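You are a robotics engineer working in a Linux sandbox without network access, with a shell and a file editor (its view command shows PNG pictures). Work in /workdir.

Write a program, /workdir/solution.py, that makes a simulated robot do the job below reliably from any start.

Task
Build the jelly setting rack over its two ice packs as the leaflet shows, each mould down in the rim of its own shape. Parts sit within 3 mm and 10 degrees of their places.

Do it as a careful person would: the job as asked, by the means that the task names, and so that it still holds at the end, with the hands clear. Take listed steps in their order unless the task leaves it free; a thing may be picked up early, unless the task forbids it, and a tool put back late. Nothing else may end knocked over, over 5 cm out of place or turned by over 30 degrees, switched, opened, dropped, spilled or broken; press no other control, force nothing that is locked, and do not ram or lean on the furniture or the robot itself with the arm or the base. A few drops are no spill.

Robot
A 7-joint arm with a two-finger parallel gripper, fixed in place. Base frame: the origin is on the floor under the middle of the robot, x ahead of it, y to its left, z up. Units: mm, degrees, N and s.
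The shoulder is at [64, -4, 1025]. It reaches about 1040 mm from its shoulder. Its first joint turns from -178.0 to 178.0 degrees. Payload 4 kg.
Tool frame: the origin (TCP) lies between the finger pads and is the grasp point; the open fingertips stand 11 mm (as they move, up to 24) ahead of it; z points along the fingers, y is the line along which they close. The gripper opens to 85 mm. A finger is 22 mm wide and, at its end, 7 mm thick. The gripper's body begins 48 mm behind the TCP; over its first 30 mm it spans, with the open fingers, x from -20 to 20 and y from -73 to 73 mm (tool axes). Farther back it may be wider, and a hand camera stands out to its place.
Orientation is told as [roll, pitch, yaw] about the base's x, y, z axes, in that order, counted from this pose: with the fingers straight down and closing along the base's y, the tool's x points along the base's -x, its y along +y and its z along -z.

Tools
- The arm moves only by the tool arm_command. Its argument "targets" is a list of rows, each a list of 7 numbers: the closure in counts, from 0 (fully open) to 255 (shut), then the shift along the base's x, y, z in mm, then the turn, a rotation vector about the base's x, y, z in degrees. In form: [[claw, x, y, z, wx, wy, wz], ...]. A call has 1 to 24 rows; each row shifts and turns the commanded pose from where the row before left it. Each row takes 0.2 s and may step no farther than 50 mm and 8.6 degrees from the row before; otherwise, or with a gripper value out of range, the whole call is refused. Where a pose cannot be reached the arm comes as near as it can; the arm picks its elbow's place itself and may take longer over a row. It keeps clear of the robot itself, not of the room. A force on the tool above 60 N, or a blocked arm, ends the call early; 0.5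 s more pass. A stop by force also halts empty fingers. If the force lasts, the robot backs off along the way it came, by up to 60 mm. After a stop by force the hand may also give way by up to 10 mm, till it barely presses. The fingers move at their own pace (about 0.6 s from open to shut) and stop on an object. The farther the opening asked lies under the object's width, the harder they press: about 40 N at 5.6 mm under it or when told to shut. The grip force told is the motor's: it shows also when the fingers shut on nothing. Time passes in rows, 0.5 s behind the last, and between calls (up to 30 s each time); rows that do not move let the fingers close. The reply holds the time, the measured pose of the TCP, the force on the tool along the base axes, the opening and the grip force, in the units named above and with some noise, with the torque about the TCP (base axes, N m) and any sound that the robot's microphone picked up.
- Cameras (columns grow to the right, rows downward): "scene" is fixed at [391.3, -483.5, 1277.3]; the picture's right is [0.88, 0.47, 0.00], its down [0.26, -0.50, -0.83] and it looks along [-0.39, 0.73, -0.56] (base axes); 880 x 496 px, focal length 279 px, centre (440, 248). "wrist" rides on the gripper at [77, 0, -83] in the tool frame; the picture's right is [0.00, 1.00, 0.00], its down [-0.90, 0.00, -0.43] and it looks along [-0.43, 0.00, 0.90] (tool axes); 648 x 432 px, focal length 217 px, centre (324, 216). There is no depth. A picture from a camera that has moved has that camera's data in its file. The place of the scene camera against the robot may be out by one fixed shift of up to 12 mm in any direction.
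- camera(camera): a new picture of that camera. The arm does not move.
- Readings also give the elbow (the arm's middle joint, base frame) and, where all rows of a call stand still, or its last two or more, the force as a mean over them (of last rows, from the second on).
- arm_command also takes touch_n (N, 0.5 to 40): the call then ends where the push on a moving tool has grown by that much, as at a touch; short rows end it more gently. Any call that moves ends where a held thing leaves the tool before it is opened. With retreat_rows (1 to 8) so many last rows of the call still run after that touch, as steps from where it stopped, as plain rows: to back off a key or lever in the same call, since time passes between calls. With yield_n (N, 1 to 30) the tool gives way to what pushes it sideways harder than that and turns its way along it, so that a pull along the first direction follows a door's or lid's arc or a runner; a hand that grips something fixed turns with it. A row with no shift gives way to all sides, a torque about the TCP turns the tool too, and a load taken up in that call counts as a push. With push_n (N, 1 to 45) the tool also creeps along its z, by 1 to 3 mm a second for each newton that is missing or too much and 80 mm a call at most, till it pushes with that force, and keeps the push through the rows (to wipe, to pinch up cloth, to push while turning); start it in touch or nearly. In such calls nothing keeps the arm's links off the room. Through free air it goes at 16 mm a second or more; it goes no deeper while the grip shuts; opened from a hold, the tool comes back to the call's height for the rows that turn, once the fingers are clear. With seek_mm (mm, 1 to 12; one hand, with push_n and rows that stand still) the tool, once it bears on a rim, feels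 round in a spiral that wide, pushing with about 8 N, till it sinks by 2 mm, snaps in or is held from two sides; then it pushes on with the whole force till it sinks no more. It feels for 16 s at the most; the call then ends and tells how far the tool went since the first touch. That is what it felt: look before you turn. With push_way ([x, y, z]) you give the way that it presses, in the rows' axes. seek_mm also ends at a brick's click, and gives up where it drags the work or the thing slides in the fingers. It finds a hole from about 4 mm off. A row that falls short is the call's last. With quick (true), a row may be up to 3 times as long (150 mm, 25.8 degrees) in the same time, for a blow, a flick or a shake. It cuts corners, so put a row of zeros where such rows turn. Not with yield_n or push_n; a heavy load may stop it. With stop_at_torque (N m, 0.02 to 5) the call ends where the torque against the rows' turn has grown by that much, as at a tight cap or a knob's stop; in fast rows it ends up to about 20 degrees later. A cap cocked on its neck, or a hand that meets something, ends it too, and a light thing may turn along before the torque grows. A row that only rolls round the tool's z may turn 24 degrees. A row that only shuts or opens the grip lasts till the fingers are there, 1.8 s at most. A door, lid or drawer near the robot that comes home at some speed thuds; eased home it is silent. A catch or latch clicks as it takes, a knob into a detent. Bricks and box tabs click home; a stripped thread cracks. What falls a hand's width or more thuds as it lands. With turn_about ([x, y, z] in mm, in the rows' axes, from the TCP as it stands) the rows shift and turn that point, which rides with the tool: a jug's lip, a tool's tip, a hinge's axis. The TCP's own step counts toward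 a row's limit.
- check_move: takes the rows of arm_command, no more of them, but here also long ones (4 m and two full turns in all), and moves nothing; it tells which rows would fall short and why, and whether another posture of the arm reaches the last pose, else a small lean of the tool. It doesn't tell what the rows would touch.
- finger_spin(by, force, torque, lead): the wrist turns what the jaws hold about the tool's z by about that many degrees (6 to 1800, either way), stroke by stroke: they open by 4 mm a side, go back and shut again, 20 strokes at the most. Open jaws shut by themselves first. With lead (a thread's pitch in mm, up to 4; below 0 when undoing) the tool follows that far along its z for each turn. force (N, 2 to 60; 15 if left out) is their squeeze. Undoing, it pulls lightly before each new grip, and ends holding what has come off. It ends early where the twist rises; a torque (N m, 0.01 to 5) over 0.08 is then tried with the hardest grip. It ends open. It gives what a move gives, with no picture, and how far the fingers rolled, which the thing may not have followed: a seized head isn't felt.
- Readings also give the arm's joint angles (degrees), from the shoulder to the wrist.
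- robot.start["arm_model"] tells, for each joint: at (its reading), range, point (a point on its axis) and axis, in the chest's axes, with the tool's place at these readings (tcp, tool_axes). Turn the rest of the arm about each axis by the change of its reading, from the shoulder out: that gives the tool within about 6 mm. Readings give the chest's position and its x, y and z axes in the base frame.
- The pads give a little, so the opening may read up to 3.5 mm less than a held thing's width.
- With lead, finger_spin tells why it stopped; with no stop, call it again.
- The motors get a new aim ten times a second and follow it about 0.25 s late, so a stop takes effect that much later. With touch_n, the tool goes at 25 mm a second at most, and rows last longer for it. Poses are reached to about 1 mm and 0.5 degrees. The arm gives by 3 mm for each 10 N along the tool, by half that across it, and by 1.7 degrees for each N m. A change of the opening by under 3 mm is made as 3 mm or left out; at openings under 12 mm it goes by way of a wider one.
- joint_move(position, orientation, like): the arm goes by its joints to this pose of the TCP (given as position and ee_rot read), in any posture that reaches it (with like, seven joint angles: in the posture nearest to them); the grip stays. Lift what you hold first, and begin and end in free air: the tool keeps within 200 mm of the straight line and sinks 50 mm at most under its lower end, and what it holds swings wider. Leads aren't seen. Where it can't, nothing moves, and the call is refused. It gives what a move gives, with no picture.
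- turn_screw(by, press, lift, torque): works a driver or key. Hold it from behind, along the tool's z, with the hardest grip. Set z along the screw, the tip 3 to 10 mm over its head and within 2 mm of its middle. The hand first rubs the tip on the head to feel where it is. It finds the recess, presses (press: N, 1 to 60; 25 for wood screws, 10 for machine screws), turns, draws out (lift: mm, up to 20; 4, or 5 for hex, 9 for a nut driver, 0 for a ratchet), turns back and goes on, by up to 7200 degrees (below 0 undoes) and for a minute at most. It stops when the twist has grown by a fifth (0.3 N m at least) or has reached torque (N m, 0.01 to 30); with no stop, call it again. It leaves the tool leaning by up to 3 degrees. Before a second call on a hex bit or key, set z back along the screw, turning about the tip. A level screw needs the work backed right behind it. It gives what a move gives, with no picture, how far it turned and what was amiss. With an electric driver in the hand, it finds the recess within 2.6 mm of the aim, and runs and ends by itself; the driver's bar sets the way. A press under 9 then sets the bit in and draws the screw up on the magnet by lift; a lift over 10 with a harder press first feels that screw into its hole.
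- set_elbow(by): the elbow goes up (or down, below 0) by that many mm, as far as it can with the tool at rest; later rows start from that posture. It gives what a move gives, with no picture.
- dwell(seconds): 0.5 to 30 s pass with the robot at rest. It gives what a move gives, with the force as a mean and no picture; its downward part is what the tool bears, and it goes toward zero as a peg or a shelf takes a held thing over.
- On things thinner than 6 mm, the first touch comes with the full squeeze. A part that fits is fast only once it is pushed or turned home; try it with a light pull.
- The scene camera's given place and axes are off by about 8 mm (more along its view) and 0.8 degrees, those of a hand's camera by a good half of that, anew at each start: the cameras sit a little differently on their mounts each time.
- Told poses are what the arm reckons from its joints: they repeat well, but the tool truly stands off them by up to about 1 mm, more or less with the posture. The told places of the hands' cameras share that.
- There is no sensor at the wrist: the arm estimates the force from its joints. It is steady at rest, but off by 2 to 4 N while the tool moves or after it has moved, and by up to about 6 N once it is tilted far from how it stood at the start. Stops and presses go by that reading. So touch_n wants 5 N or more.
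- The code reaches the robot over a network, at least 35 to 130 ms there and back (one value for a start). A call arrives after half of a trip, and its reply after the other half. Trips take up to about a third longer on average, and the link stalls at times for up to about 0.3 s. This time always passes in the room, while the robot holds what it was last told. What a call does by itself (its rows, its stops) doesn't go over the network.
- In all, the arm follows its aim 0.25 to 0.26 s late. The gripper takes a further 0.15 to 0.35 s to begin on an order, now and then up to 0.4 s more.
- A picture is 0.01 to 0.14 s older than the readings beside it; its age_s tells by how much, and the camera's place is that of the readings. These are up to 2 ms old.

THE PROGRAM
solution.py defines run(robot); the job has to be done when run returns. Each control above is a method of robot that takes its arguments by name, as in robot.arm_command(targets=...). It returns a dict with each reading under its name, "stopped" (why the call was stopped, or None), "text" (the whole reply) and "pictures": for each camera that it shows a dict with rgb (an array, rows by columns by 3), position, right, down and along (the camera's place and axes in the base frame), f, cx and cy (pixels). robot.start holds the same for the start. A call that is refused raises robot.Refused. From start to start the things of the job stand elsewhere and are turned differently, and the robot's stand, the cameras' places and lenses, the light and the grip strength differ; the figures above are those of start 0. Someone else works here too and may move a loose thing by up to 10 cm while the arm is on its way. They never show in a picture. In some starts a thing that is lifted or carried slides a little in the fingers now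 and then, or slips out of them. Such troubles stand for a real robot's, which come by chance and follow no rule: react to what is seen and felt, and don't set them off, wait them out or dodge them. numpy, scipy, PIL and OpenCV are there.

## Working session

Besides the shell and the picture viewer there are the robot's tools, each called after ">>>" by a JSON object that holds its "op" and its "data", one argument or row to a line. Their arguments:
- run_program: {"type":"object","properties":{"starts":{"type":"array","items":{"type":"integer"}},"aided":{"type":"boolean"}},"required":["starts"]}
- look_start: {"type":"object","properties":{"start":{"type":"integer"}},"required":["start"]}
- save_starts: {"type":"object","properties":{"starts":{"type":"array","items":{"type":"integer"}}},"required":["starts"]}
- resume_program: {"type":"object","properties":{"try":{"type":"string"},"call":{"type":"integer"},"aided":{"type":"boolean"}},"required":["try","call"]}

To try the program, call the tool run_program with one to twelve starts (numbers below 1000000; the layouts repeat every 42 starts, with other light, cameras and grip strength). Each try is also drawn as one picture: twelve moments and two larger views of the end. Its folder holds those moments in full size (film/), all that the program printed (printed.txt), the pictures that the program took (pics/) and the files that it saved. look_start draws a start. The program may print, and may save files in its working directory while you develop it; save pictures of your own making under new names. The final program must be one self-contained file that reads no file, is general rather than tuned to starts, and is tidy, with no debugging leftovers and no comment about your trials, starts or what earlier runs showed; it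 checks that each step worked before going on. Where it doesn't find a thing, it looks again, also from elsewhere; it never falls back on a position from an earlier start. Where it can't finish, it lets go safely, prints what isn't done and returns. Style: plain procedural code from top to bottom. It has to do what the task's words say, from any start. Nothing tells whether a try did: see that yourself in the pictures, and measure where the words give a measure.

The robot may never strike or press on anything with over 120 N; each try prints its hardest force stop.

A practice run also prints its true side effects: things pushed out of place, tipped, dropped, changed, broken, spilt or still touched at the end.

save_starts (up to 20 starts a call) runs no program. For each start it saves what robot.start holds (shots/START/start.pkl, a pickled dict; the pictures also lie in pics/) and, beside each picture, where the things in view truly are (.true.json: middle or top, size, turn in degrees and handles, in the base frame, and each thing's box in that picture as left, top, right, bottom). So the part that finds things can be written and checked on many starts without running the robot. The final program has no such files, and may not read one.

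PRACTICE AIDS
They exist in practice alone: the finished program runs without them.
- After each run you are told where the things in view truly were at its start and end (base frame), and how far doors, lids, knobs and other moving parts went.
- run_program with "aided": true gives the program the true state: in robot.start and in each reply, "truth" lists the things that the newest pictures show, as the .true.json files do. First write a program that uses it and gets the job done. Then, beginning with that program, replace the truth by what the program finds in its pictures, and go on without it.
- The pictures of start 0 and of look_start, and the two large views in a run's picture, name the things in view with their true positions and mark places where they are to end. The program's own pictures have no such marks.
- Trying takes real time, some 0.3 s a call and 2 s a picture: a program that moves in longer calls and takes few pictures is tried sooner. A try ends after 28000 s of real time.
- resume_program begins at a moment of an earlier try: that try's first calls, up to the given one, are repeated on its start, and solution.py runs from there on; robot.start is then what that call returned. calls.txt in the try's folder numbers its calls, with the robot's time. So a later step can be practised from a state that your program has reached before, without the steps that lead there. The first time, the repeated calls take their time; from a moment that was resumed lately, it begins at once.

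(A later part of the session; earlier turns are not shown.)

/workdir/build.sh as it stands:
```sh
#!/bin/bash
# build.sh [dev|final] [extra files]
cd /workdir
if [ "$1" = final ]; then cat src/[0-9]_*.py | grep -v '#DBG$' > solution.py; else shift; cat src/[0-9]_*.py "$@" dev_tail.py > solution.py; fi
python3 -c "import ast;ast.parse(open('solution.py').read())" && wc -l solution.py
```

```bash
cd /workdir; cat src/5_steps.py
```

```text
# ---------------------------------------------------------------- finding the parts

def pictures_from(tools):
    if not held():
        aim_fingers(OPEN)
    return [look_from(tool) for tool in tools]


def look_around(shift=0):
    return pictures_from([camera_over([x - shift, y + shift, state["counter"] + 250], heading + shift, lean)
                          for x, y, heading, lean in SURVEY])


def floor_of(kind):
    return state["counter"] + {"pan": 0, "post": TRAY_FLOOR + SOCKET}.get(kind, TRAY_FLOOR)


def take_stock(views):
    for kind, count in COUNT.items():
        if len(things_of(kind)) < count:
            thing = {"kind": kind, "on": None}
            for where, _ in find(thing, views, *WORKPLACE, floor_of(kind)):
                if len(things_of(kind)) < count and not taken(thing, where):
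                    state["things"].append({**thing, "pose": where})
                    print("  found", kind, sp(where))  #DBG


def survey():
    """Calibrates the camera and finds the whole kit, looking again from elsewhere where that fails."""
    calibrated, missing = False, list(COUNT)
    for shift in (0, 35, -25):
        views = look_around(shift)
        calibrated = calibrated or calibrate(views)
        print("calibrated", calibrated, state["mount"][:3, 3], state["counter"])  #DBG
        if calibrated:
            take_stock(views)
            missing = [kind for kind, count in COUNT.items() if len(things_of(kind)) < count]
        if not missing:
            return
    raise Failure("not found: " + ", ".join(missing))


def views_of(where):
    """Two pictures of a place from above, from different sides."""
    above = pose(*where[:3, 3] + [0, 0, 210], bearing(where))
    return pictures_from([camera_over(apply(above, [-40, 65 * side, 0]), bearing(where) - 25 * side, 18)
                          for side in (1, -1)])


def nearby(thing, views):
    """The pose and quality of a part that someone may have shifted."""
    old = pose_of(thing)
    for where, quality in find(thing, views, old[:2, 3] - 120, old[:2, 3] + 120, old[2, 3]):
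        twins = [where @ turn for turn in turns_of(thing["kind"])]
        print("    nearby", thing["kind"], sp(old), "->", sp(where), "q %.2f" % quality)  #DBG
        return min(twins, key=lambda new: angle_between(old, new)), quality
    return old, 0


def locate(thing, views):
    """A part is believed to have been moved only if it shows clearly better elsewhere."""
    where, quality = refit(thing, views)
    elsewhere, better = nearby(thing, views) if quality < PLAIN else (where, 0)
    return (elsewhere, better) if better > quality + 0.15 else (where, quality)


def slide_to(thing, where):
    """Books a level move of a part. If it is a long one, or a deck's, what is below has moved with it."""
    old = pose_of(thing)
    turn = 0 if thing["kind"] == "post" else turn_between(old, where)[2]
    change = pose(*where[:2, 3], 0, turn) @ pose(*-old[:2, 3])
    while thing["on"] is not None and (apart(old, where) > 6 or thing["kind"] in RIMS):
        thing = thing["on"]
    set_pose(thing, change @ pose_of(thing))
    return apart(old, where)


def keep_track(thing, view):
    """Follows a part, looking for it if it is not where it was, and tells how far it has moved."""
    old = pose_of(thing)
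    where, quality = locate(thing, [view])
    if quality < CONVINCING:
        where, quality = locate(thing, [view, *views_of(old)])
    if quality > (FAINT if apart(old, where) < 3 else CONVINCING):
        return slide_to(thing, where)
    if thing["on"] is not None:
        raise Setback(f"the {thing['kind']} is not where it was set")
    search(thing)
    return np.inf


def search(thing):
    """Finds a part that has fallen or gone: first around its last place, then on the whole counter."""
    last = pose_of(thing)[:2, 3]
    views = views_of(pose(*last, max(state["counter"], pose_of(thing)[2, 3] - 40)))
    found = find_fallen(thing, views, last - 130, last + 130)
    if found[1] < SURE and thing["kind"] in HUE:
        found = best_of([found, find_by_colour(thing, views)])
    if found[1] < PLAIN:
        found = best_of([found, find_fallen(thing, look_around(), *WORKPLACE)])
    where, quality, thing["kind"] = found
    if quality < CONVINCING:
        raise Setback(f"the {thing['kind']} can't be found")
    set_pose(thing, where)
    where = refit_tipped(thing, views_of(where), where)[0]
    if thing["kind"] == "lying post":  # it is round, so no side of it is up
        roll = np.degrees(np.arctan2(where[2, 1], where[2, 2]))
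        where = where @ pose(z=9) @ small_move([0, 0, 0, -roll, 0, 0]) @ pose(z=-9)
    set_pose(thing, where)
    print("  SEARCH", thing["kind"], sp(pose_of(thing)), "q %.2f" % quality)  #DBG


def note_neighbours(thing, view):
    for other in state["things"]:
        if other is not thing and other["on"] is None and other["kind"] in [*SMALL, "pack"] \
                and apart(pose_of(other), pose_of(thing)) < 160 \
                and in_sight(view, apply(pose_of(other), EDGES[other["kind"]]["points"]), other).mean() > 0.9:
            where, quality = locate(other, [view])
            if quality > PLAIN and apart(where, pose_of(other)) > 3:
                slide_to(other, where)


# ---------------------------------------------------------------- taking a part and setting it

def approach(kind, support, seat):
    """Hovers over a loose part of this kind until it shows where it was expected, and gives the plan for it."""
    loose = [thing for thing in state["things"] if thing["kind"].endswith(kind) and thing["on"] is None]
    chosen, shift = [state["part"]] if state["part"] else [], np.inf
    for _ in range(8):
        plan = best_plan(chosen, pose_of(support) @ seat) or best_plan(loose, pose_of(support) @ seat)
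        if plan is None:
            raise Setback(f"no grip suits the {kind}")
        state["part"], chosen, hover = plan["thing"], [plan["thing"]], raised(plan["tool"], HOVER)
        aim_fingers(plan["width"] + plan["slack"])
        if shift < 3 and near(hover, 7):
            return plan
        print("  plan", plan["thing"]["kind"], "cost %.1f width %.1f slack %.1f" % (plan["cost"], plan["width"], plan["slack"]))  #DBG
        travel(hover)
        view = look()
        shift = keep_track(plan["thing"], view)
        note_neighbours(plan["thing"], view)
    raise Setback(f"the {kind} does not come to rest")


def take(plan):
    """Grips a part and lifts it."""
    thing, tool, kind = plan["thing"], plan["tool"], plan["thing"]["kind"]
    settle(pose(*pose_of(thing)[:3, 2] * (grip_depth(kind) + 6)) @ tool)
    left = lower(tool)
    if left > 3:
        thing.setdefault("shunned", []).append((tool, plan["slack"]))
        raise Setback(f"the fingers came down on something at the {kind}")
    set_fingers(0)
    print("    gripped left %.1f width %.1f" % (left, state["opening"]))  #DBG
    if abs(state["opening"] - plan["width"]) > 4:
        set_fingers(plan["width"] + plan["slack"])
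        raise Setback(f"the jaws missed the {kind}")
    state.update(width=state["opening"], source=state["tool"])
    hand_over(thing, "hand")
    thing["pose"][1, 3] -= apply(np.linalg.inv(state["tool"]), tool[:3, 3])[1]
    if kind == "lying post":
        thing.update(kind="post", pose=thing["pose"] @ plan["turn"] @ LYING)
    lift(HOVER)


def setting_for(thing, where):
    """The tool's pose for letting a held part go into this place."""
    grip, points, best = np.linalg.inv(thing["pose"]), obstacles(where, thing), (np.inf, None)
    for drawback, release in releases(thing["kind"], where):
        if drawback < best[0]:
            cost, tool = best_setting(thing["kind"], grip, state["width"], release, points)
            best = min(best, (cost + drawback, tool), key=lambda entry: entry[0])
    if best[0] == np.inf:
        raise Setback(f"the {thing['kind']} can't be set down as it is held")
    return best[1]


def aim_for(support, seat):
    """A seat's pose, shifted within its play so that the offsets of the parts below it do not add up."""
    place, ideal = pose_of(support) @ seat, seat
    while support["on"] is not None:
        support, ideal = support["on"], support["seat"] @ ideal
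    pull = (pose_of(support) @ ideal - place)[:2, 3] / 2
    return pose(*unit(pull) * min(np.linalg.norm(pull), PLAY)) @ place


def line_up(thing, support, seat):
    """Brings the held part just over its seat, measures both, and gives the tool's pose for setting it."""
    kind, confirmed = thing["kind"], False
    if kind in RIMS:  # a held deck hides what is below it
        aside, (along, across) = raised(setting_for(thing, pose_of(support) @ seat), 35), pose_of(support)[:2, :2].T
        aside[:2, 3] += 90 * along * np.sign(along @ (state["tool"] - aside)[:2, 3]) - 135 * across * np.sign(across[0])
        view = look_from(aside)
        refit_held(thing, view)
        keep_track(support, view)
    for _ in range(5):
        travel(raised(setting_for(thing, pose_of(support) @ seat), 17 if kind in SMALL else 30))
        view = look()
        refit_held(thing, view)
        if kind not in RIMS and not confirmed:
            keep_track(support, view)
        confirmed = state["tool"] is not view["tool"]
        goal = setting_for(thing, aim_for(support, seat))
        print("    AIM", (aim_for(support, seat) - pose_of(support) @ seat)[:2, 3].round(2))  #DBG
        if near(goal, 5):
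            return goal
    raise Setback(f"the {kind} can't be lined up with its place")


def put(thing, support, seat):
    """Sets the held part into its seat, lets go and checks it."""
    for nudge in NUDGES:
        goal = line_up(thing, support, seat)
        goal[:2, 3] += pose(yaw=tool_angles(goal)[0])[:2, :2] @ nudge
        settle(raised(goal, 13))
        left = lower(raised(goal, -1.5)) - 1.5
        print("    lowered left %.1f" % left, (state["tool"][:3, 3] - goal[:3, 3]).round(1), turn_between(goal, state["tool"]).round(1))  #DBG
        if left < 3:
            break
        lift(20)
    else:
        raise Setback(f"the {thing['kind']} does not go down into its place")
    let_go()
    inward = -np.sign(state["tool"][:2, 1] @ (state["tool"][:2, 3] - SHOULDER[:2]))
    views = [look(), look_from(state["tool"] @ pose(y=80 * inward))]
    if not seated(thing, support, seat, views) and not seated(thing, support, seat, views + views_of(pose_of(thing))):
        raise Setback(f"the {thing['kind']} does not sit in its place")


def let_go():
    hand_over(held(), None)
    set_fingers(state["opening"] + 5.5)
    lift(HOVER + 10)


def set_down(tool):
    """Feels its way down to about this pose of the tool and lets go there."""
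    travel(raised(tool, HOVER))
    lower(raised(tool, -8))
    let_go()


def seated(thing, support, seat, views, bar=FAINT):
    """Whether the pictures show a part in its seat. If so, it is booked as sitting there."""
    kind = thing["kind"]
    if kind != "teal deck":  # it hides the deck below it
        below, sureness = refit(support, views)
        if sureness > CONVINCING:
            slide_to(support, below)
    place, top = pose_of(support) @ seat, np.array([0, 0, SOLIDS[kind][0][2]])
    where, quality = refit_tipped(thing, views, place)
    off = np.linalg.inv(place) @ where
    miss, turn = apply(off, top) - top, 0 if kind == "post" else yaw_of(off)
    print("  CHECK", kind, miss.round(1), "turn %.1f tilt %.1f q %.2f" % (turn, tilt_of(off), quality), views[0].get("n"))  #DBG
    if quality < bar or np.linalg.norm(miss[:2]) > 2.3 or abs(miss[2]) > 2.3 or abs(turn) > 7 or tilt_of(off) > 6.5:
        return False
    thing.update(on=support, seat=seat, pose=seat if kind == "post" else seat @ pose(*miss[:2], 0, turn))
    return True


def free_hand():
    """Sets a part that is still held back where it came from, and raises the hand."""
    thing = held()
    if thing:
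        set_fingers(0)
        if state["opening"] < 2.5:
            print(f"The {thing['kind']} has slipped out of the fingers.")
            hand_over(thing, None)
        elif grip_lost():  # it hangs by its very top
            thing["pose"], state["width"] = pose(z=30) @ thing["pose"], state["opening"]
    if held():
        set_down(state["source"])
    else:
        lift(HOVER)


def fit_part(kind, support, seat, astray=None):
    """One step of the leaflet. A part that has gone astray is looked for and taken anew."""
    state["part"] = astray
    for attempt in range(ATTEMPTS):
        try:
            if attempt:
                free_hand()
            if state["part"]:
                search(state["part"])
                where = pose_of(state["part"])
                if apart(where, pose_of(support) @ seat) < 6 and state["part"]["kind"] == kind \
                        and seated(state["part"], support, seat, views_of(where)):
                    return
                if kind in RIMS:
                    uncover(state["part"], support)
            print("STEP", kind, sp(pose_of(support) @ seat))  #DBG
            if kind in RIMS:
                draw_near(things_of(kind)[0], support, seat)
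            take(approach(kind, support, seat))
            put(held(), support, seat)
            return
        except Setback as setback:
            print(f"Setback: {setback}.")
    raise Failure(f"the {kind} could not be put in its place")


def review(support):
    """Looks over the small parts that stand on a deck or in the pan, and sets again what has left its seat."""
    views = views_of(pose_of(support))
    for thing in [thing for thing in state["things"] if thing["on"] is support and thing["kind"] not in RIMS]:
        seat = thing["seat"]
        if not (seated(thing, support, seat, views, PLAIN)
                or seated(thing, support, seat, views_of(pose_of(thing)), CONVINCING)):
            print(f"A {thing['kind']} has left its place.")
            hand_over(thing, None)
            fit_part(thing["kind"], support, seat, thing)
            views = views_of(pose_of(support))


def uncover(deck, support):
    """Takes a deck that has gone astray off the rack, back to the decks' tray, and mends what it has upset."""
    if apart(pose_of(deck), pose_of(support)) < apart(pose_of(deck), state["parking"]):
        take(approach(deck["kind"], {"on": None, "pose": state["parking"]}, pose()))
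        set_down(setting_for(deck, state["parking"]))
        search(deck)
    review(support)
    state["part"] = deck


def best_pull(deck, way, seat):
    """How far a deck is best drawn this way before it is taken: not at all unless that helps, and never
    past the near end of its tray, where the white deck lay."""
    start, costs = pose_of(deck), {}
    for pull in [0, *range(15, int((state["parking"] - start)[:2, 3] @ way) + 21, 15)]:
        set_pose(deck, pose(*way * pull) @ start)
        plan = best_plan([deck], seat)
        costs[pull] = plan["cost"] + (4 + pull / 50 if pull else 0) if plan else np.inf
    set_pose(deck, start)
    return min(costs, key=costs.get)


def draw_near(deck, support, seat):
    """Slides a deck that is out of reach toward the robot, with the shut fingers behind its fin."""
    for _ in range(4):
        where = pose_of(deck)
        where = where @ pose(yaw=0 if where[1, 0] > 0 else 180)
        pull = best_pull(deck, where[:2, 1], pose_of(support) @ seat)
        print("    PULL", pull, sp(where))  #DBG
        if not pull:
            return
        for roll in range(15, 46, 5):
            hook = where @ pose(y=-5, z=36) @ small_move(np.array([0, 0, 0, -roll, 0, 0])) @ pose(y=-15) \
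                   @ tool_pose([0, 0, 0], 0, 30) @ pose(z=10 - fingertip(0))
            if np.linalg.norm(wrist_of(raised(hook, HOVER))) < ARM_REACH - 15:
                break
        aim_fingers(0)
        travel(raised(hook, HOVER))
        if keep_track(deck, look()) > 3 or not near(hook, 7):
            continue
        if lower(hook) < 5:
            follow([pose(*where[:2, 1] * (pull + 3)) @ hook], 5, touch_n=20)
            set_pose(deck, pose(*(state["tool"][:2, 3] - hook[:2, 3] - 3 * where[:2, 1])) @ pose_of(deck))
            follow([pose(*-4 * where[:2, 1]) @ state["tool"]])
        lift(HOVER)
        keep_track(deck, look())


def fill(kind, support, seats):
    """Sets a part into each of these seats, the far ones first."""
    for seat in sorted(seats, key=lambda seat: -np.linalg.norm((pose_of(support) @ seat)[:2, 3])):
        fit_part(kind, support, seat)


def fill_rims(deck):
    for shape, *_ in RIMS[deck["kind"]]:
        fill(shape, deck, [pose(x, y, PLATE, turn) for name, x, y, turn in rims_of(deck["kind"]) if name == shape])


def build():
    (pan,), (white,), (teal,) = (things_of(kind) for kind in ("pan", "white deck", "teal deck"))
    state["parking"] = pose_of(white)
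    fill("pack", pan, [pose(x, y, PAN_FLOOR) for x, y in POCKETS])
    fill("white deck", pan, [pose(z=LEDGE)])
    fill_rims(white)
    fill("post", white, [pose(x, y, SOCKET) for x, y in SOCKETS])
    review(white)
    fill("teal deck", white, [pose(z=SOCKET + POST)])
    fill_rims(teal)
    review(teal)


def withdraw():
    """Leaves the hand empty and clear of everything."""
    try:
        free_hand()
    except (Setback, state["robot"].Refused):
        if held():
            hand_over(held(), None)
            lower(raised(state["tool"], state["counter"] - state["tool"][2, 3]))
            set_fingers(state["opening"] + 8)
        follow([raised(state["tool"], HOVER)], 12)


def run(robot):
    state.update(robot=robot, balance=np.ones(3, np.float32), mount=np.eye(4), counter=COUNTER_GUESS, things=[], claw=0)
    note(robot.start)
    try:
        unwind(tool_pose([450, 0, 1000], 0, 10))
        survey()
        build()
        print("The rack is built.")
    except (Setback, Failure, robot.Refused) as trouble:
        placed = [thing["kind"] for thing in state["things"] if isinstance(thing["on"], dict)]
        left = [kind for kind, count in COUNT.items() if kind != "pan" and placed.count(kind) < count]
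        print(f"Not done: {trouble}. Still to be set: {', '.join(left) or 'nothing'}.")
    withdraw()
```

```bash
cd /workdir; ./build.sh dev; cat dev_tail.py | head -60; cat lg.sh
```

```text
1507 solution.py


# ---- development logging
import pickle as _pk, time as _tm
_look, _run, _LOG, _LAST = look, run, [], {}
import builtins as _bi
_LOGF = open("log.txt", "w")
def print(*a):
    _bi.print(*a, file=_LOGF, flush=True)
    if a and isinstance(a[0], str) and a[0].startswith(("Setback", "Not done", "The ")): _bi.print(*a)
def _snap():
    ths = state["things"]
    ix = lambda o: o if o is None or isinstance(o, str) else next(i for i, t in enumerate(ths) if t is o)
    return [(t["kind"], ix(t["on"]), t["pose"].copy()) for t in ths]
def look():
    v = _look()
    _LOG.append({k: v[k] for k in v if k != "rgb"} | {"view": v if len(_LOG) < 8 else {"camera": v["camera"]}, "truth": _LAST.get("truth"), "things": _snap(), "time": _LAST.get("time")})
    v["n"] = len(_LOG) - 1
    h = held()
    if h and _LAST.get("truth"):
        tr = _LAST["truth"]; tr = tr["things"] if isinstance(tr, dict) else tr
        pts = SKIN[h["kind"]]; w = pose_of(h)
        c = apply(w, (pts.min(0) + pts.max(0)) / 2)
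        t = min(tr, key=lambda t: np.linalg.norm(np.array(t["centre"]) - c))
        print("    TRUE", t["name"], (state["tool"][:3, :3].T @ (np.array(t["centre"]) - c)).round(1), "yaw %.0f" % wrap(t["yaw"] - yaw_of(w), 360 / FOLD[h["kind"]] if h["kind"] != "heart" else 90), "tilt", t["tilt"], "mine %.1f" % tilt_of(w), v["n"])
    return v
class _Spy:
    def __init__(s, r): s.r = r
    def __getattr__(s, n):
        f = getattr(s.r, n)
        if n != "camera": return f
        def g(**k):
            r = f(**k); _LAST.update(truth=r.get("truth"), time=r.get("time")); return r
        return g
def sp(w): return '(%.1f %.1f %.1f y%.1f t%.1f)'%(*w[:3,3],yaw_of(w),tilt_of(w))
def run(robot):
    t0 = _tm.time()
    try:
        _run(_Spy(robot))
    finally:
        print("real seconds", _tm.time() - t0, "cpu", _tm.process_time(), "sim", _LAST.get("time"))
        for m in _LOG:
            m["camera"] = m.pop("view")["camera"]
        _pk.dump({"views": _LOG, "state": {k: v for k, v in state.items() if k != "robot"}}, open("meta.pkl", "wb"))
def rel(a, b): return '[%.1f %.1f %.1f | %.1f %.1f %.1f]' % (*(state["tool"][:3,:3].T @ (b[:3,3]-a[:3,3])), *(state["tool"][:3,:3].T @ turn_between(a, b)))
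#!/bin/bash
# compact log of the unusual lines
for r in "$@"; do echo "== $r"; python3 - runs/$r/log.txt <<'P'
import sys,re,numpy as np
last=''
for l in open(sys.argv[1]):
    l=re.sub(' +',' ',l.rstrip()); n=[float(x) for x in re.findall(r'-?\d+\.\d*',l)]
    s=l.strip()
    if s.startswith('TRUE'): last=s; continue
    if s.startswith('held'):
        t=[float(x) for x in re.findall(r'-?\d+\.\d*',last)][:3] if last and ('post' not in s or 'leg' in last) else [0]
        if n[13]<.6 or max(map(abs,n[10:13]))>2.5 or max(map(abs,n[7:10]))>5 or 2<np.linalg.norm(np.array(t)-n[7:10])<15 and 'tria' not in s and len(t)>1: print(' ',s,'||',last[5:] if len(t)>1 else '')
        last=''
    elif s.startswith('CHECK'):
        if max(abs(n[0]),abs(n[1]))>1.5 or n[2]>1.8 or abs(n[3])>4 or n[4]>3.5 or n[5]<.55: print(' ',s)
    elif s.startswith('lowered'):
        if n[0]>1.2 or n[0]<-2.2: print(' ',s[:40])
    elif s.startswith('gripped'):
        if n[0]>1.2: print(' ',s)
    elif s.startswith('nearby'):
        if abs(n[0]-n[5])+abs(n[1]-n[6])>4: print(' ',s)
    elif s.startswith('REPLY'):
        if 'changed by as much' not in s or 'sound' in s: print(' ',s[:110],s[s.find('['):] )
    elif not s.startswith(('travel','refit','plan','STEP','found','calibrated')): print(' ',s[:200])
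P
done
```

>>> {"op": "run_program", "data": {
  "starts": [191,212,215,217,222,303]
}}

```text
start 191: the program ran to its end; ended at 744 s after 475 calls; force stops 0; side effects: none; picture: runs/035_start191/film.png
truly, at the start (base frame, mm): ice pan middle [743.0, 312.0, 759.0], turned -80.0 degrees; flat ice pack middle [537.0, 406.0, 753.0], turned -95.0 degrees; flat ice pack middle [531.0, 330.0, 753.0], turned -95.0 degrees; mould deck middle [566.0, 638.0, 761.0], turned -92.0 degrees; deep heart mould middle [619.0, 66.0, 755.0], turned -88.0 degrees; deep heart mould middle [544.0, 63.0, 755.0], turned -88.0 degrees; deep star mould middle [551.0, -87.0, 755.0], turned -88.0 degrees; deep star mould middle [695.0, 69.0, 755.0], turned -88.0 degrees; deep leaf mould middle [699.0, -81.0, 755.0], turned -88.0 degrees; deep leaf mould middle [624.0, -84.0, 755.0], turned -88.0 degrees; mould deck middle [722.0, 633.0, 761.0], turned -92.0 degrees; deep square mould middle [771.0, -3.0, 755.0], turned -88.0 degrees; deep square mould middle [696.0, -6.0, 755.0], turned -88.0 degrees; deep triangle mould middle [551.0, -12.0, 755.0], turned -88.0 degrees; deep triangle mould middle [772.0, 72.0, 755.0], turned -88.0 degrees; deep hexagon mould middle [621.0, -9.0, 755.0], turned -88.0 degrees
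truly, at the end (base frame, mm): ice pan middle [743.0, 312.0, 759.0], turned -80.0 degrees; mould deck middle [743.0, 311.0, 786.0], turned -80.0 degrees; mould deck middle [744.0, 311.0, 846.0], turned -79.0 degrees; deep square mould middle [770.0, 375.0, 843.0], turned -79.0 degrees; deep square mould middle [718.0, 248.0, 843.0], turned -79.0 degrees; deep triangle mould middle [711.0, 302.0, 843.0], turned -139.0 degrees; deep triangle mould middle [785.0, 319.0, 843.0], turned -78.0 degrees; deep hexagon mould middle [697.0, 362.0, 843.0], turned -79.0 degrees; deep hexagon mould middle [791.0, 262.0, 843.0], turned -79.0 degrees; rack leg middle [816.0, 225.0, 803.0], turned -84.0 degrees; rack leg middle [708.0, 205.0, 803.0], turned -84.0 degrees; rack leg middle [779.0, 417.0, 803.0], turned -84.0 degrees; rack leg middle [671.0, 397.0, 803.0], turned -84.0 degrees; ice tray middle [530.0, 318.0, 748.0], turned -95.0 degrees; shapes tray middle [658.0, -8.0, 748.0], turned -88.0 degrees; leaflet middle [960.0, 324.0, 873.0], turned -93.0 degrees
The rack is built.

start 212: the program ran to its end; ended at 710 s after 465 calls; force stops 0; side effects: none; picture: runs/035_start212/film.png
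truly, at the start (base frame, mm): ice pan middle [694.0, 302.0, 759.0], turned 90.0 degrees; flat ice pack middle [468.0, 419.0, 753.0], turned -86.0 degrees; flat ice pack middle [473.0, 343.0, 753.0], turned -86.0 degrees; mould deck middle [496.0, 652.0, 761.0], turned -92.0 degrees; deep heart mould middle [579.0, 78.0, 755.0], turned -92.0 degrees; deep heart mould middle [504.0, 80.0, 755.0], turned -92.0 degrees; deep star mould middle [501.0, -70.0, 755.0], turned -92.0 degrees; deep star mould middle [655.0, 76.0, 755.0], turned -92.0 degrees; deep leaf mould middle [649.0, -74.0, 755.0], turned -92.0 degrees; deep leaf mould middle [574.0, -72.0, 755.0], turned -92.0 degrees; mould deck middle [652.0, 647.0, 761.0], turned -92.0 degrees; deep square mould middle [726.0, -1.0, 755.0], turned -92.0 degrees; deep square mould middle [651.0, 1.0, 755.0], turned -92.0 degrees; deep triangle mould middle [506.0, 5.0, 755.0], turned -92.0 degrees; deep triangle mould middle [732.0, 74.0, 755.0], turned -92.0 degrees; deep hexagon mould middle [576.0, 3.0, 755.0], turned -92.0 degrees
truly, at the end (base frame, mm): ice pan middle [694.0, 302.0, 759.0], turned 90.0 degrees; mould deck middle [695.0, 301.0, 786.0], turned -89.0 degrees; deep heart mould middle [658.0, 243.0, 783.0], turned 90.0 degrees; deep star mould middle [660.0, 302.0, 783.0], turned -53.0 degrees; deep leaf mould middle [658.0, 359.0, 783.0], turned -89.0 degrees; mould deck middle [694.0, 301.0, 846.0], turned -89.0 degrees; deep square mould middle [730.0, 360.0, 843.0], turned -89.0 degrees; deep square mould middle [657.0, 243.0, 843.0], turned -89.0 degrees; deep triangle mould middle [659.0, 305.0, 843.0], turned -29.0 degrees; deep triangle mould middle [736.0, 302.0, 843.0], turned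 -89.0 degrees; deep hexagon mould middle [732.0, 244.0, 843.0], turned -89.0 degrees; deep hexagon mould middle [656.0, 359.0, 843.0], turned -89.0 degrees; rack leg middle [751.0, 204.0, 803.0], turned -86.0 degrees; rack leg middle [638.0, 399.0, 803.0], turned -86.0 degrees; rack leg middle [748.0, 400.0, 803.0], turned -117.0 degrees; rack leg middle [640.0, 203.0, 803.0], turned -86.0 degrees
The rack is built.

start 215: the program ran to its end; ended at 744 s after 460 calls; force stops 0; side effects: none; picture: runs/035_start215/film.png
truly, at the start (base frame, mm): ice pan middle [686.0, 295.0, 759.0], turned -92.0 degrees; flat ice pack middle [500.0, 366.0, 753.0], turned -89.0 degrees; flat ice pack middle [501.0, 290.0, 753.0], turned -89.0 degrees; mould deck middle [528.0, 584.0, 761.0], turned -88.0 degrees; deep heart mould middle [576.0, 41.0, 755.0], turned -95.0 degrees; deep heart mould middle [502.0, 47.0, 755.0], turned -95.0 degrees; deep star mould middle [489.0, -103.0, 755.0], turned -95.0 degrees; deep star mould middle [651.0, 34.0, 755.0], turned -95.0 degrees; deep leaf mould middle [637.0, -115.0, 755.0], turned -95.0 degrees; deep leaf mould middle [562.0, -109.0, 755.0], turned -95.0 degrees; mould deck middle [684.0, 590.0, 761.0], turned -88.0 degrees; deep square mould middle [718.0, -47.0, 755.0], turned -95.0 degrees; deep square mould middle [643.0, -40.0, 755.0], turned -95.0 degrees; deep triangle mould middle [498.0, -28.0, 755.0], turned -95.0 degrees; deep triangle mould middle [729.0, 28.0, 755.0], turned -95.0 degrees; deep hexagon mould middle [569.0, -34.0, 755.0], turned -95.0 degrees
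truly, at the end (base frame, mm): ice pan middle [686.0, 295.0, 759.0], turned -92.0 degrees; mould deck middle [686.0, 295.0, 786.0], turned -92.0 degrees; deep heart mould middle [647.0, 238.0, 783.0], turned 89.0 degrees; deep star mould middle [651.0, 297.0, 783.0], turned -56.0 degrees; deep leaf mould middle [651.0, 354.0, 783.0], turned -92.0 degrees; deep leaf mould middle [722.0, 236.0, 783.0], turned -92.0 degrees; mould deck middle [685.0, 295.0, 846.0], turned -92.0 degrees; deep square mould middle [725.0, 351.0, 843.0], turned -91.0 degrees; deep square mould middle [647.0, 238.0, 843.0], turned -92.0 degrees; deep triangle mould middle [651.0, 300.0, 843.0], turned -32.0 degrees; deep triangle mould middle [728.0, 295.0, 843.0], turned -92.0 degrees; deep hexagon mould middle [651.0, 355.0, 843.0], turned -91.0 degrees; deep hexagon mould middle [721.0, 236.0, 843.0], turned -92.0 degrees; rack leg middle [744.0, 391.0, 803.0], turned -91.0 degrees; rack leg middle [738.0, 195.0, 803.0], turned -91.0 degrees; rack leg middle [634.0, 395.0, 803.0], turned -91.0 degrees
The rack is built.

start 217: the program ran to its end; ended at 926 s after 598 calls; force stops 0; side effects: none; picture: runs/035_start217/film.png
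truly, at the start (base frame, mm): ice pan middle [701.0, 218.0, 759.0], turned -85.0 degrees; flat ice pack middle [530.0, 308.0, 753.0], turned -90.0 degrees; flat ice pack middle [530.0, 232.0, 753.0], turned -90.0 degrees; mould deck middle [571.0, 518.0, 761.0], turned -87.0 degrees; deep heart mould middle [624.0, -37.0, 755.0], turned -88.0 degrees; deep heart mould middle [549.0, -40.0, 755.0], turned -88.0 degrees; deep star mould middle [556.0, -190.0, 755.0], turned -88.0 degrees; deep star mould middle [699.0, -34.0, 755.0], turned -88.0 degrees; deep leaf mould middle [704.0, -184.0, 755.0], turned -88.0 degrees; deep leaf mould middle [629.0, -187.0, 755.0], turned -88.0 degrees; mould deck middle [727.0, 527.0, 761.0], turned -87.0 degrees; deep square mould middle [776.0, -106.0, 755.0], turned -88.0 degrees; deep square mould middle [701.0, -109.0, 755.0], turned -88.0 degrees; deep triangle mould middle [555.0, -115.0, 755.0], turned -88.0 degrees; deep triangle mould middle [777.0, -31.0, 755.0], turned -88.0 degrees; deep hexagon mould middle [626.0, -112.0, 755.0], turned -88.0 degrees
truly, at the end (base frame, mm): ice pan middle [701.0, 218.0, 759.0], turned -85.0 degrees; mould deck middle [701.0, 218.0, 786.0], turned -85.0 degrees; deep heart mould middle [669.0, 157.0, 783.0], turned 95.0 degrees; deep star mould middle [665.0, 215.0, 783.0], turned -50.0 degrees; deep leaf mould middle [659.0, 272.0, 783.0], turned -85.0 degrees; deep leaf mould middle [742.0, 162.0, 783.0], turned -85.0 degrees; mould deck middle [701.0, 218.0, 846.0], turned -85.0 degrees; deep square mould middle [733.0, 278.0, 843.0], turned -85.0 degrees; deep square mould middle [669.0, 157.0, 843.0], turned -85.0 degrees; deep triangle mould middle [666.0, 218.0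, 843.0], turned -26.0 degrees; deep triangle mould middle [742.0, 222.0, 843.0], turned -85.0 degrees; deep hexagon mould middle [742.0, 163.0, 843.0], turned -86.0 degrees; deep hexagon mould middle [659.0, 272.0, 843.0], turned -85.0 degrees; rack leg middle [764.0, 124.0, 803.0], turned -85.0 degrees; rack leg middle [655.0, 116.0, 803.0], turned -85.0 degrees; rack leg middle [748.0, 319.0, 803.0], turned -85.0 degrees
Setback: the pack has slipped.
The pack has slipped out of the fingers.
Setback: the heart does not go down into its place.
The rack is built.

start 222: the program ran to its end; ended at 741 s after 488 calls; force stops 0; side effects: none; picture: runs/035_start222/film.png
truly, at the start (base frame, mm): ice pan middle [597.0, 325.0, 759.0], turned -91.0 degrees; flat ice pack middle [413.0, 419.0, 753.0], turned -88.0 degrees; flat ice pack middle [416.0, 343.0, 753.0], turned -88.0 degrees; mould deck middle [491.0, 671.0, 761.0], turned -91.0 degrees; deep heart mould middle [528.0, 88.0, 755.0], turned -93.0 degrees; deep heart mould middle [453.0, 92.0, 755.0], turned -93.0 degrees; deep star mould middle [446.0, -58.0, 755.0], turned -93.0 degrees; deep star mould middle [603.0, 84.0, 755.0], turned -93.0 degrees; deep leaf mould middle [594.0, -66.0, 755.0], turned -93.0 degrees; deep leaf mould middle [519.0, -62.0, 755.0], turned -93.0 degrees; mould deck middle [647.0, 668.0, 761.0], turned -91.0 degrees; deep square mould middle [673.0, 6.0, 755.0], turned -93.0 degrees; deep square mould middle [598.0, 9.0, 755.0], turned -93.0 degrees; deep triangle mould middle [452.0, 17.0, 755.0], turned -93.0 degrees; deep triangle mould middle [681.0, 80.0, 755.0], turned -93.0 degrees; deep hexagon mould middle [523.0, 13.0, 755.0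], turned -93.0 degrees
truly, at the end (base frame, mm): ice pan middle [597.0, 325.0, 759.0], turned -91.0 degrees; mould deck middle [597.0, 325.0, 786.0], turned -91.0 degrees; mould deck middle [597.0, 325.0, 846.0], turned -91.0 degrees; deep square mould middle [560.0, 268.0, 843.0], turned -91.0 degrees; deep square mould middle [636.0, 382.0, 843.0], turned -91.0 degrees; deep triangle mould middle [562.0, 330.0, 843.0], turned -30.0 degrees; deep triangle mould middle [639.0, 324.0, 843.0], turned -90.0 degrees; deep hexagon mould middle [634.0, 266.0, 843.0], turned -90.0 degrees; deep hexagon mould middle [561.0, 383.0, 843.0], turned -91.0 degrees; rack leg middle [540.0, 227.0, 803.0], turned -89.0 degrees; rack leg middle [544.0, 424.0, 803.0], turned -88.0 degrees; rack leg middle [653.0, 422.0, 803.0], turned -89.0 degrees; rack leg middle [651.0, 226.0, 803.0], turned -89.0 degrees; ice tray middle [416.0, 330.0, 748.0], turned -88.0 degrees; shapes tray middle [560.0, 11.0, 748.0], turned -93.0 degrees; leaflet middle [868.0, 320.0, 873.0], turned -90.0 degrees
Setback: the jaws missed the square.
The rack is built.

start 303: the program ran to its end; ended at 701 s after 462 calls; force stops 0; side effects: none; picture: runs/035_start303/film.png
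truly, at the start (base frame, mm): ice pan middle [730.0, 272.0, 759.0], turned -89.0 degrees; flat ice pack middle [553.0, 361.0, 753.0], turned -96.0 degrees; flat ice pack middle [545.0, 286.0, 753.0], turned -96.0 degrees; mould deck middle [568.0, 583.0, 761.0], turned -92.0 degrees; deep heart mould middle [620.0, 32.0, 755.0], turned -88.0 degrees; deep heart mould middle [545.0, 29.0, 755.0], turned -88.0 degrees; deep star mould middle [551.0, -121.0, 755.0], turned -88.0 degrees; deep star mould middle [695.0, 34.0, 755.0], turned -88.0 degrees; deep leaf mould middle [699.0, -115.0, 755.0], turned -88.0 degrees; deep leaf mould middle [624.0, -118.0, 755.0], turned -88.0 degrees; mould deck middle [724.0, 576.0, 761.0], turned -92.0 degrees; deep square mould middle [771.0, -38.0, 755.0], turned -88.0 degrees; deep square mould middle [696.0, -40.0, 755.0], turned -88.0 degrees; deep triangle mould middle [551.0, -46.0, 755.0], turned -88.0 degrees; deep triangle mould middle [773.0, 37.0, 755.0], turned -88.0 degrees; deep hexagon mould middle [621.0, -43.0, 755.0], turned -88.0 degrees
truly, at the end (base frame, mm): ice pan middle [730.0, 273.0, 759.0], turned -89.0 degrees; mould deck middle [730.0, 273.0, 786.0], turned -89.0 degrees; deep heart mould middle [694.0, 214.0, 783.0], turned 91.0 degrees; deep star mould middle [695.0, 272.0, 783.0], turned -53.0 degrees; deep leaf mould middle [692.0, 330.0, 783.0], turned -89.0 degrees; mould deck middle [729.0, 272.0, 846.0], turned -89.0 degrees; deep square mould middle [766.0, 331.0, 843.0], turned -89.0 degrees; deep square mould middle [694.0, 214.0, 843.0], turned -89.0 degrees; deep triangle mould middle [695.0, 276.0, 843.0], turned -29.0 degrees; deep triangle mould middle [771.0, 274.0, 843.0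], turned -90.0 degrees; deep hexagon mould middle [768.0, 215.0, 843.0], turned -89.0 degrees; deep hexagon mould middle [692.0, 330.0, 843.0], turned -89.0 degrees; rack leg middle [787.0, 175.0, 803.0], turned -94.0 degrees; rack leg middle [673.0, 369.0, 803.0], turned -94.0 degrees; rack leg middle [783.0, 372.0, 803.0], turned -95.0 degrees; rack leg middle [677.0, 173.0, 803.0], turned -94.0 degrees
The rack is built.
```

```bash
cd /workdir; ./lg.sh 035_start191 035_start212 035_start215 035_start217 035_start222 035_start303 | grep -v AIM
```

```text
== 035_start191
  PULL 0 (566.2 637.3 742.9 y88.1 t0.0)
  PULL 75 (722.1 632.0 742.9 y88.2 t0.0)
  PULL 0 (658.6 636.4 742.9 y87.0 t0.0)
  The rack is built.
  real seconds 979.0666525363922 cpu 86.452269779 sim None
== 035_start212
  PULL 0 (496.7 651.8 743.3 y87.9 t0.0)
  CHECK post [-0.1 0.1 0. ] turn 0.0 tilt 0.0 q 0.54 47
  CHECK post [-2. 3.9 4.4] turn 0.0 tilt 1.7 q 0.74 61
  PULL 0 (652.2 646.3 743.3 y88.0 t0.0)
  gripped left 1.3 width 37.4
  The rack is built.
  real seconds 979.6559193134308 cpu 81.960424286 sim None
== 035_start215
  PULL 0 (527.9 583.6 743.3 y92.1 t0.0)
  PULL 0 (683.5 589.6 743.3 y92.2 t0.0)
  The rack is built.
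  real seconds 1015.7691993713379 cpu 79.579048248 sim None
== 035_start217
  REPLY 84.0 stopped in row 7: the held thing left the tool; the commanded pose is now the measured one [-2.8, 1 [-2.8, 1.3, 0.5] 31.4 []
  Setback: the pack has slipped.
  The pack has slipped out of the fingers.
  fallen pack (548.9 233.6 751.0 y90.2 t11.4) 0.98
  fallen pack (548.9 233.6 751.1 y90.2 t11.4) 0.98
  fallen pack (548.9 233.6 751.0 y90.2 t11.4) 0.98
  fallen pack (533.8 310.4 750.1 y90.5 t5.5) 0.70
  SEARCH pack (549.3 233.5 751.7 y89.5 t12.4) q 0.98
  PULL 0 (571.4 518.4 743.9 y93.3 t0.0)
  gripped left 1.4 width 7.9
  held heart firm [-0.6 0.4 -0.0 | 0.0 -0.0 -0.4] q -0.15 slid [-1.4 -0.4 -9.3 | 1.1 -1.4 -1.9] q 0.91 43 || 
  lowered left 5.4 [-0.1 -0. 5.4] [-0.2 -0
  lowered left 5.2 [-0.2 -0. 5.2] [-0.3 0.
  lowered left 4.8 [-0.7 -0.3 4.8] [ 0.1 -
  lowered left 6.0 [0.4 0.4 6. ] [0.1 0.2 
  lowered left 6.4 [-0. -0.3 6.4] [ 0.1 0.
  lowered left 4.6 [0.2 0.5 4.6] [ 0.2 -0.
  Setback: the heart does not go down into its place.
  fallen heart (548.6 -36.4 743.5 y4.1 t0.0) 0.95
  fallen heart (616.0 -29.1 768.2 y1.3 t4.9) 0.45
  fallen heart (615.9 -29.1 768.2 y1.1 t5.0) 0.43
  fallen heart (606.0 -16.9 796.5 y5.1 t13.1) 0.49
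  SEARCH heart (548.1 -36.4 744.1 y3.6 t0.0) q 0.95
  CHECK leaf [ 0.1 -0.2 -1.2] turn 0.5 tilt 9.8 q 0.78 84
  CHECK leaf [ 2.2 0.7 -2.3] turn -1.3 tilt 4.3 q 0.73 84
  CHECK post [-0.4 1.6 2.7] turn 0.0 tilt 2.2 q 0.80 84
  PULL 0 (727.1 527.6 743.9 y93.3 t0.0)
  The rack is built.
  real seconds 1293.710914850235 cpu 125.450026674 sim None
== 035_start222
  PULL 0 (490.5 670.2 743.5 y89.0 t0.0)
  CHECK post [-1.5 -0.8 6.8] turn 0.0 tilt 8.0 q 0.72 62
  PULL 0 (646.2 667.8 743.5 y89.1 t0.0)
  Setback: the jaws missed the square.
  fallen square (604.2 -69.9 743.8 y86.5 t0.0) 0.98
  fallen square (602.8 -72.9 746.7 y85.5 t8.4) 0.78
  SEARCH square (604.4 -69.9 744.0 y86.6 t0.0) q 0.98
  The rack is built.
  real seconds 958.5006110668182 cpu 87.138472678 sim None
== 035_start303
  PULL 0 (567.0 582.4 743.1 y87.5 t0.0)
  nearby square (695.8 -40.1 743.1 y1.8 t0.0) -> (713.0 42.9 743.1 y2.0 t0.0) q 0.95
  PULL 0 (722.8 575.7 743.1 y87.6 t0.0)
  The rack is built.
  real seconds 943.4729399681091 cpu 79.373301267 sim None
```

```bash
cd /workdir; grep -n "STEP heart" runs/035_start217/log.txt; awk '/STEP heart/{c++} c==1' runs/035_start217/log.txt | cut -c1-230 | head -90
```

```text
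161:STEP heart (736.4 278.5 771.9 y4.7 t0.0)
244:STEP heart (736.5 279.4 771.9 y4.7 t0.0)
259:STEP heart (669.6 157.5 771.9 y-175.1 t0.0)
STEP heart (736.4 278.5 771.9 y4.7 t0.0)
  plan heart cost 1.1 width 39.0 slack 14.0
    travel [551.1 -35.2 818.9] [-42.  15.   0.] reach 442 miss 0.8 [6.3, 35.3, 5.7, 107.5, 15.4, 27.6, -57.4]
    refit heart (551.4 -39.9 743.9 y2.6 t0.0) -> (551.4 -39.9 743.9 y2.7 t0.0) q 0.94 [42]
    refit heart (626.3 -36.8 743.9 y2.5 t0.0) -> (626.3 -36.6 743.9 y2.6 t0.0) q 0.95 [42]
    refit triangle (552.0 -114.9 743.9 y2.4 t0.0) -> (551.9 -114.9 744.0 y2.4 t0.0) q 0.95 [42]
    refit hexagon (626.9 -111.7 743.9 y2.5 t0.0) -> (626.9 -111.6 744.0 y2.4 t0.0) q 0.95 [42]
    gripped left -1.0 width 38.0
    travel [735.6 283.4 823.2] [-40.  15.   0.] reach 707 miss 0.7 [29.8, 68.1, 5.1, 32.8, 9.6, 73.6, -70.6]
    held heart firm [-0.6 0.4 -0.0 | 0.0 -0.0 -0.4] q -0.15 slid [-1.4 -0.4 -9.3 | 1.1 -1.4 -1.9] q 0.91 43
    refit white deck (702.9 217.6 768.9 y94.7 t0.0) -> (702.5 217.5 769.5 y94.7 t0.0) q 0.72 [43]
    AIM [-0.5   0.09]
    travel [737.5 281.2 823.6] [-42.  16.  -1.] reach 710 miss 1.5 [30.7, 69.6, 6.6, 29.7, 10.2, 76.4, -73.4]
    held heart firm [-0.1 -0.2 0.5 | -0.0 0.1 -0.2] q 0.91 slid [-0.3 -0.2 0.6 | 0.1 0.1 -0.2] q 0.91 44
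    refit white deck (702.5 217.5 768.9 y94.7 t0.0) -> (702.6 218.1 769.3 y94.7 t0.0) q 0.77 [44]
    AIM [-0.5   0.09]
    travel [733.4 279.7 818.6] [-46.  20.   9.] reach 654 miss 0.5 [31.7, 59.8, 5.1, 55.1, 16.4, 52.0, -82.1]
    held heart firm [-0.1 0.4 -0.1 | 0.0 -0.1 0.0] q 0.91 slid [-0.1 0.3 -0.1 | 0.1 -0.1 0.0] q 0.91 45
    refit white deck (702.6 218.1 768.9 y94.7 t0.0) -> (702.6 217.8 769.2 y94.7 t0.0) q 0.75 [45]
    AIM [-0.5   0.09]
    travel [737.5 281.3 823.6] [-43.  17.   0.] reach 706 miss 0.5 [29.8, 68.0, 3.1, 33.4, 13.5, 73.2, -74.7]
    held heart firm [0.3 -0.5 -0.1 | 0.0 -0.1 0.1] q 0.91 slid [0.3 -0.5 -0.1 | 0.0 -0.1 0.1] q 0.91 46
    refit white deck (702.6 217.8 768.9 y94.7 t0.0) -> (702.8 217.8 769.4 y94.7 t0.0) q 0.75 [46]
    AIM [-0.5   0.09]
    travel [733.4 279.6 818.3] [-45.  21.   9.] reach 654 miss 0.6 [32.1, 59.8, 5.7, 55.1, 16.1, 51.9, -81.8]
    held heart firm [-0.0 0.4 0.1 | 0.0 0.1 -0.2] q 0.90 slid [-0.0 0.4 0.1 | 0.0 0.1 -0.2] q 0.90 47
    refit white deck (702.8 217.8 768.9 y94.7 t0.0) -> (702.7 217.9 769.4 y94.7 t0.0) q 0.77 [47]
    AIM [-0.5   0.09]
    REPLY 362.3 stopped in row 7: the force on the tool changed by as much as was asked; the commanded pose now lies on the row's line, as far along as the tool got [-0.5, 0.4, 1.4] 37.3 []
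    lowered left 5.4 [-0.1 -0.   5.4] [-0.2 -0.   0.1]
    travel [737.4 281.5 823.4] [-43.  17.   0.] reach 706 miss 0.7 [30.0, 68.1, 3.9, 33.1, 12.7, 73.5, -74.9]
    held heart firm [-0.2 -0.3 -0.1 | -0.0 -0.0 0.2] q 0.91 slid [-0.1 -0.3 -0.2 | -0.1 0.0 0.1] q 0.91 48
    refit white deck (702.7 217.9 768.9 y94.7 t0.0) -> (702.9 217.9 769.4 y94.6 t0.0) q 0.76 [48]
    AIM [-0.5   0.09]
    travel [733.7 279.6 818.2] [-46.  20.   9.] reach 654 miss 0.4 [32.1, 59.6, 6.3, 55.4, 15.0, 51.5, -81.5]
    held heart firm [-0.1 0.2 0.2 | -0.0 0.0 -0.0] q 0.91 slid [-0.1 0.2 0.2 | -0.0 0.0 -0.0] q 0.91 49
    refit white deck (702.9 217.9 768.9 y94.6 t0.0) -> (702.8 218.1 769.3 y94.7 t0.0) q 0.72 [49]
    AIM [-0.5   0.09]
    REPLY 376.3 stopped in row 6: the force on the tool changed by as much as was asked; the commanded pose now lies on the row's line, as far along as the tool got [-1.1, 0.3, 2.2] 37.3 []
    lowered left 5.2 [-0.2 -0.   5.2] [-0.3  0.  -0.1]
    travel [737.5 281.4 823.6] [-43.  17.   0.] reach 706 miss 1.0 [30.0, 68.1, 4.4, 33.3, 12.0, 73.2, -74.1]
    held heart firm [0.0 -0.4 0.0 | 0.0 -0.0 0.1] q 0.91 slid [0.0 -0.4 0.0 | 0.0 -0.0 0.1] q 0.91 50
    refit white deck (702.8 218.1 768.9 y94.7 t0.0) -> (703.1 218.3 769.2 y94.6 t0.0) q 0.76 [50]
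    AIM [-0.5   0.09]
    travel [733.8 279.7 818.5] [-45.  20.   9.] reach 655 miss 1.1 [32.1, 59.9, 6.8, 54.8, 14.1, 52.0, -80.6]
    held heart firm [0.1 0.4 0.2 | -0.0 0.0 -0.1] q 0.91 slid [0.1 0.4 0.2 | -0.0 0.0 -0.1] q 0.91 51
    refit white deck (703.1 218.3 768.9 y94.6 t0.0) -> (703.1 218.2 769.2 y94.7 t0.0) q 0.74 [51]
    AIM [-0.5   0.09]
    REPLY 388.8 stopped in row 6: the force on the tool changed by as much as was asked; the commanded pose now lies on the row's line, as far along as the tool got [-1.3, 0.3, 0.8] 37.3 []
    lowered left 4.8 [-0.7 -0.3  4.8] [ 0.1 -0.   0. ]
    travel [733.8 280.  818.7] [-45.  20.   9.] reach 655 miss 0.6 [32.3, 59.7, 6.9, 55.1, 13.9, 51.7, -80.3]
    held heart firm [0.2 -0.0 -0.3 | 0.0 -0.1 -0.0] q 0.91 slid [0.3 -0.0 -0.4 | -0.0 -0.1 -0.0] q 0.91 52
    refit white deck (703.1 218.2 768.9 y94.7 t0.0) -> (703.1 218.2 769.4 y94.7 t0.0) q 0.75 [52]
    AIM [-0.5   0.09]
    REPLY 396.3 stopped in row 6: the force on the tool changed by as much as was asked; the commanded pose now lies on the row's line, as far along as the tool got [-2.9, 0.5, 1.3] 37.3 []
    lowered left 6.0 [0.4 0.4 6. ] [0.1 0.2 0.4]
    travel [733.7 280.2 818.2] [-46.  20.   9.] reach 655 miss 1.2 [32.9, 60.0, 7.7, 54.9, 13.8, 51.9, -81.1]
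    held heart firm [-0.4 0.1 -0.1 | -0.0 0.0 -0.0] q 0.91 slid [-0.4 0.1 -0.1 | -0.0 0.0 -0.0] q 0.91 53
    refit white deck (703.1 218.2 768.9 y94.7 t0.0) -> (703.0 218.7 769.4 y94.7 t0.0) q 0.72 [53]
    AIM [-0.5   0.09]
    REPLY 403.9 stopped in row 6: the force on the tool changed by as much as was asked; the commanded pose now lies on the row's line, as far along as the tool got [-1.8, 0.7, 0.5] 37.3 []
    lowered left 6.4 [-0.  -0.3  6.4] [ 0.1  0.1 -0.1]
    travel [737.6 282.1 823.3] [-43.  17.   0.] reach 706 miss 1.2 [30.7, 68.2, 5.9, 33.3, 11.0, 73.1, -74.2]
    held heart firm [0.1 -0.1 0.2 | -0.1 0.1 0.1] q 0.91 slid [0.1 -0.1 0.2 | -0.1 0.1 0.1] q 0.91 54
    refit white deck (703.0 218.7 768.9 y94.7 t0.0) -> (703.1 218.5 769.3 y94.6 t0.0) q 0.75 [54]
    AIM [-0.5   0.09]
    travel [733.8 280.2 818.4] [-46.  20.   9.] reach 655 miss 1.0 [32.8, 60.0, 8.0, 54.8, 12.8, 51.7, -80.4]
    held heart firm [0.1 0.2 0.0 | -0.0 -0.0 0.1] q 0.91 slid [0.1 0.2 0.0 | -0.0 -0.0 0.1] q 0.91 55
    refit white deck (703.1 218.5 768.9 y94.6 t0.0) -> (703.0 218.5 769.3 y94.7 t0.0) q 0.76 [55]
    AIM [-0.5   0.09]
    REPLY 417.3 stopped in row 6: the force on the tool changed by as much as was asked; the commanded pose now lies on the row's line, as far along as the tool got [-1.6, 0.7, 0.8] 37.3 []
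    lowered left 4.6 [0.2 0.5 4.6] [ 0.2 -0.  -0.3]
Setback: the heart does not go down into its place.
    travel [550.8 -34.9 818.2] [-42.  15.   0.] reach 442 miss 0.8 [5.7, 35.3, 5.1, 107.8, 16.1, 27.2, -57.7]
    travel [472.5  53.7 848.2] [-29.  18.   0.] reach 364 miss 0.6 [25.1, 24.8, 10.6, 122.7, 23.0, 22.1, -66.0]
    travel [ 459.5 -116.   848.2] [21. 18.  0.] reach 364 miss 1.3 [-58.7, 32.7, -45.1, 122.0, 29.1, 22.0, 16.0]
    fallen heart (548.6 -36.4 743.5 y4.1 t0.0) 0.95
    fallen heart (616.0 -29.1 768.2 y1.3 t4.9) 0.45
    fallen heart (615.9 -29.1 768.2 y1.1 t5.0) 0.43
    fallen heart (606.0 -16.9 796.5 y5.1 t13.1) 0.49
    travel [472.   54.7 850.8] [-29.  18.   0.] reach 364 miss 0.2 [24.1, 24.2, 9.7, 122.7, 22.5, 22.5, -64.8]
    travel [ 459.4 -115.1  850.8] [21. 18.  0.] reach 364 miss 0.3 [-57.2, 31.6, -43.3, 121.6, 25.8, 22.3, 18.9]
  SEARCH heart (548.1 -36.4 744.1 y3.6 t0.0) q 0.95
```

```bash
cd /workdir; grep -n -B14 -A8 "jaws missed" runs/035_start222/log.txt | cut -c1-200
```

```text
322-    travel [558.3 383.6 883. ] [-1. 10.  0.] reach 609 miss 0.9 [34.9, 46.7, -12.2, 68.4, 18.7, 59.6, -52.5]
323-    held hexagon firm [-0.0 -0.4 -0.1 | -0.0 0.4 0.0] q 0.92 slid [-0.0 -0.4 -0.1 | -0.0 0.4 0.0] q 0.92 84
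324-    refit teal deck (596.6 325.1 828.5 y89.3 t0.0) -> (596.6 325.3 828.4 y89.3 t0.0) q 0.89 [84]
325-    AIM [-0.16  0.27]
326-    lowered left 0.4 [ 0.3 -0.3  0.4] [ 0.1  0.1 -0. ]
327-    travel [558.  303.3 914.4] [-1. 10.  0.] reach 573 miss 0.4 [26.0, 39.0, -14.6, 77.6, 17.8, 57.9, -46.6]
328-    refit teal deck (596.6 325.3 828.5 y89.3 t0.0) -> (596.6 325.1 828.3 y89.3 t0.0) q 0.85 [85, 86]
329-  CHECK hexagon [-0.2 -0.2 -0.5] turn -0.1 tilt 0.0 q 0.95 85
330-STEP square (634.3 382.6 831.5 y-90.7 t0.0)
331-  plan square cost 0.4 width 37.8 slack 14.0
332-    travel [596.    9.7 817.5] [-3.  5.  0.] reach 519 miss 1.0 [-8.8, 42.8, -16.1, 91.0, 16.5, 43.4, -17.0]
333-    refit square (597.0 9.6 743.5 y87.4 t0.0) -> (597.2 9.7 743.5 y87.1 t0.0) q 0.95 [87]
334-    refit square (671.7 5.9 743.5 y87.3 t0.0) -> (671.9 6.0 743.7 y87.1 t0.0) q 0.95 [87]
335-    gripped left -0.1 width 0.0
336:Setback: the jaws missed the square.
337-    travel [512.6  93.3 847.8] [-24.  18.   0.] reach 406 miss 0.2 [24.4, 28.5, 6.4, 115.0, 21.9, 25.0, -62.3]
338-    travel [515.6 -76.9 847.8] [26. 18.  0.] reach 406 miss 1.0 [-47.1, 35.9, -42.1, 113.6, 27.5, 26.4, 16.0]
339-    fallen square (604.2 -69.9 743.8 y86.5 t0.0) 0.98
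340-    fallen square (602.8 -72.9 746.7 y85.5 t8.4) 0.78
341-    travel [532.6  25.1 851.1] [-32.  18.   0.] reach 417 miss 0.5 [15.4, 29.1, 6.3, 112.6, 20.8, 26.6, -60.3]
342-    travel [ 510.9 -143.7  851.1] [18. 18.  0.] reach 417 miss 0.2 [-53.8, 36.1, -40.6, 111.4, 24.8, 27.5, 18.4]
343-  SEARCH square (604.4 -69.9 744.0 y86.6 t0.0) q 0.98
344-STEP square (634.3 382.6 831.5 y-90.7 t0.0)
```

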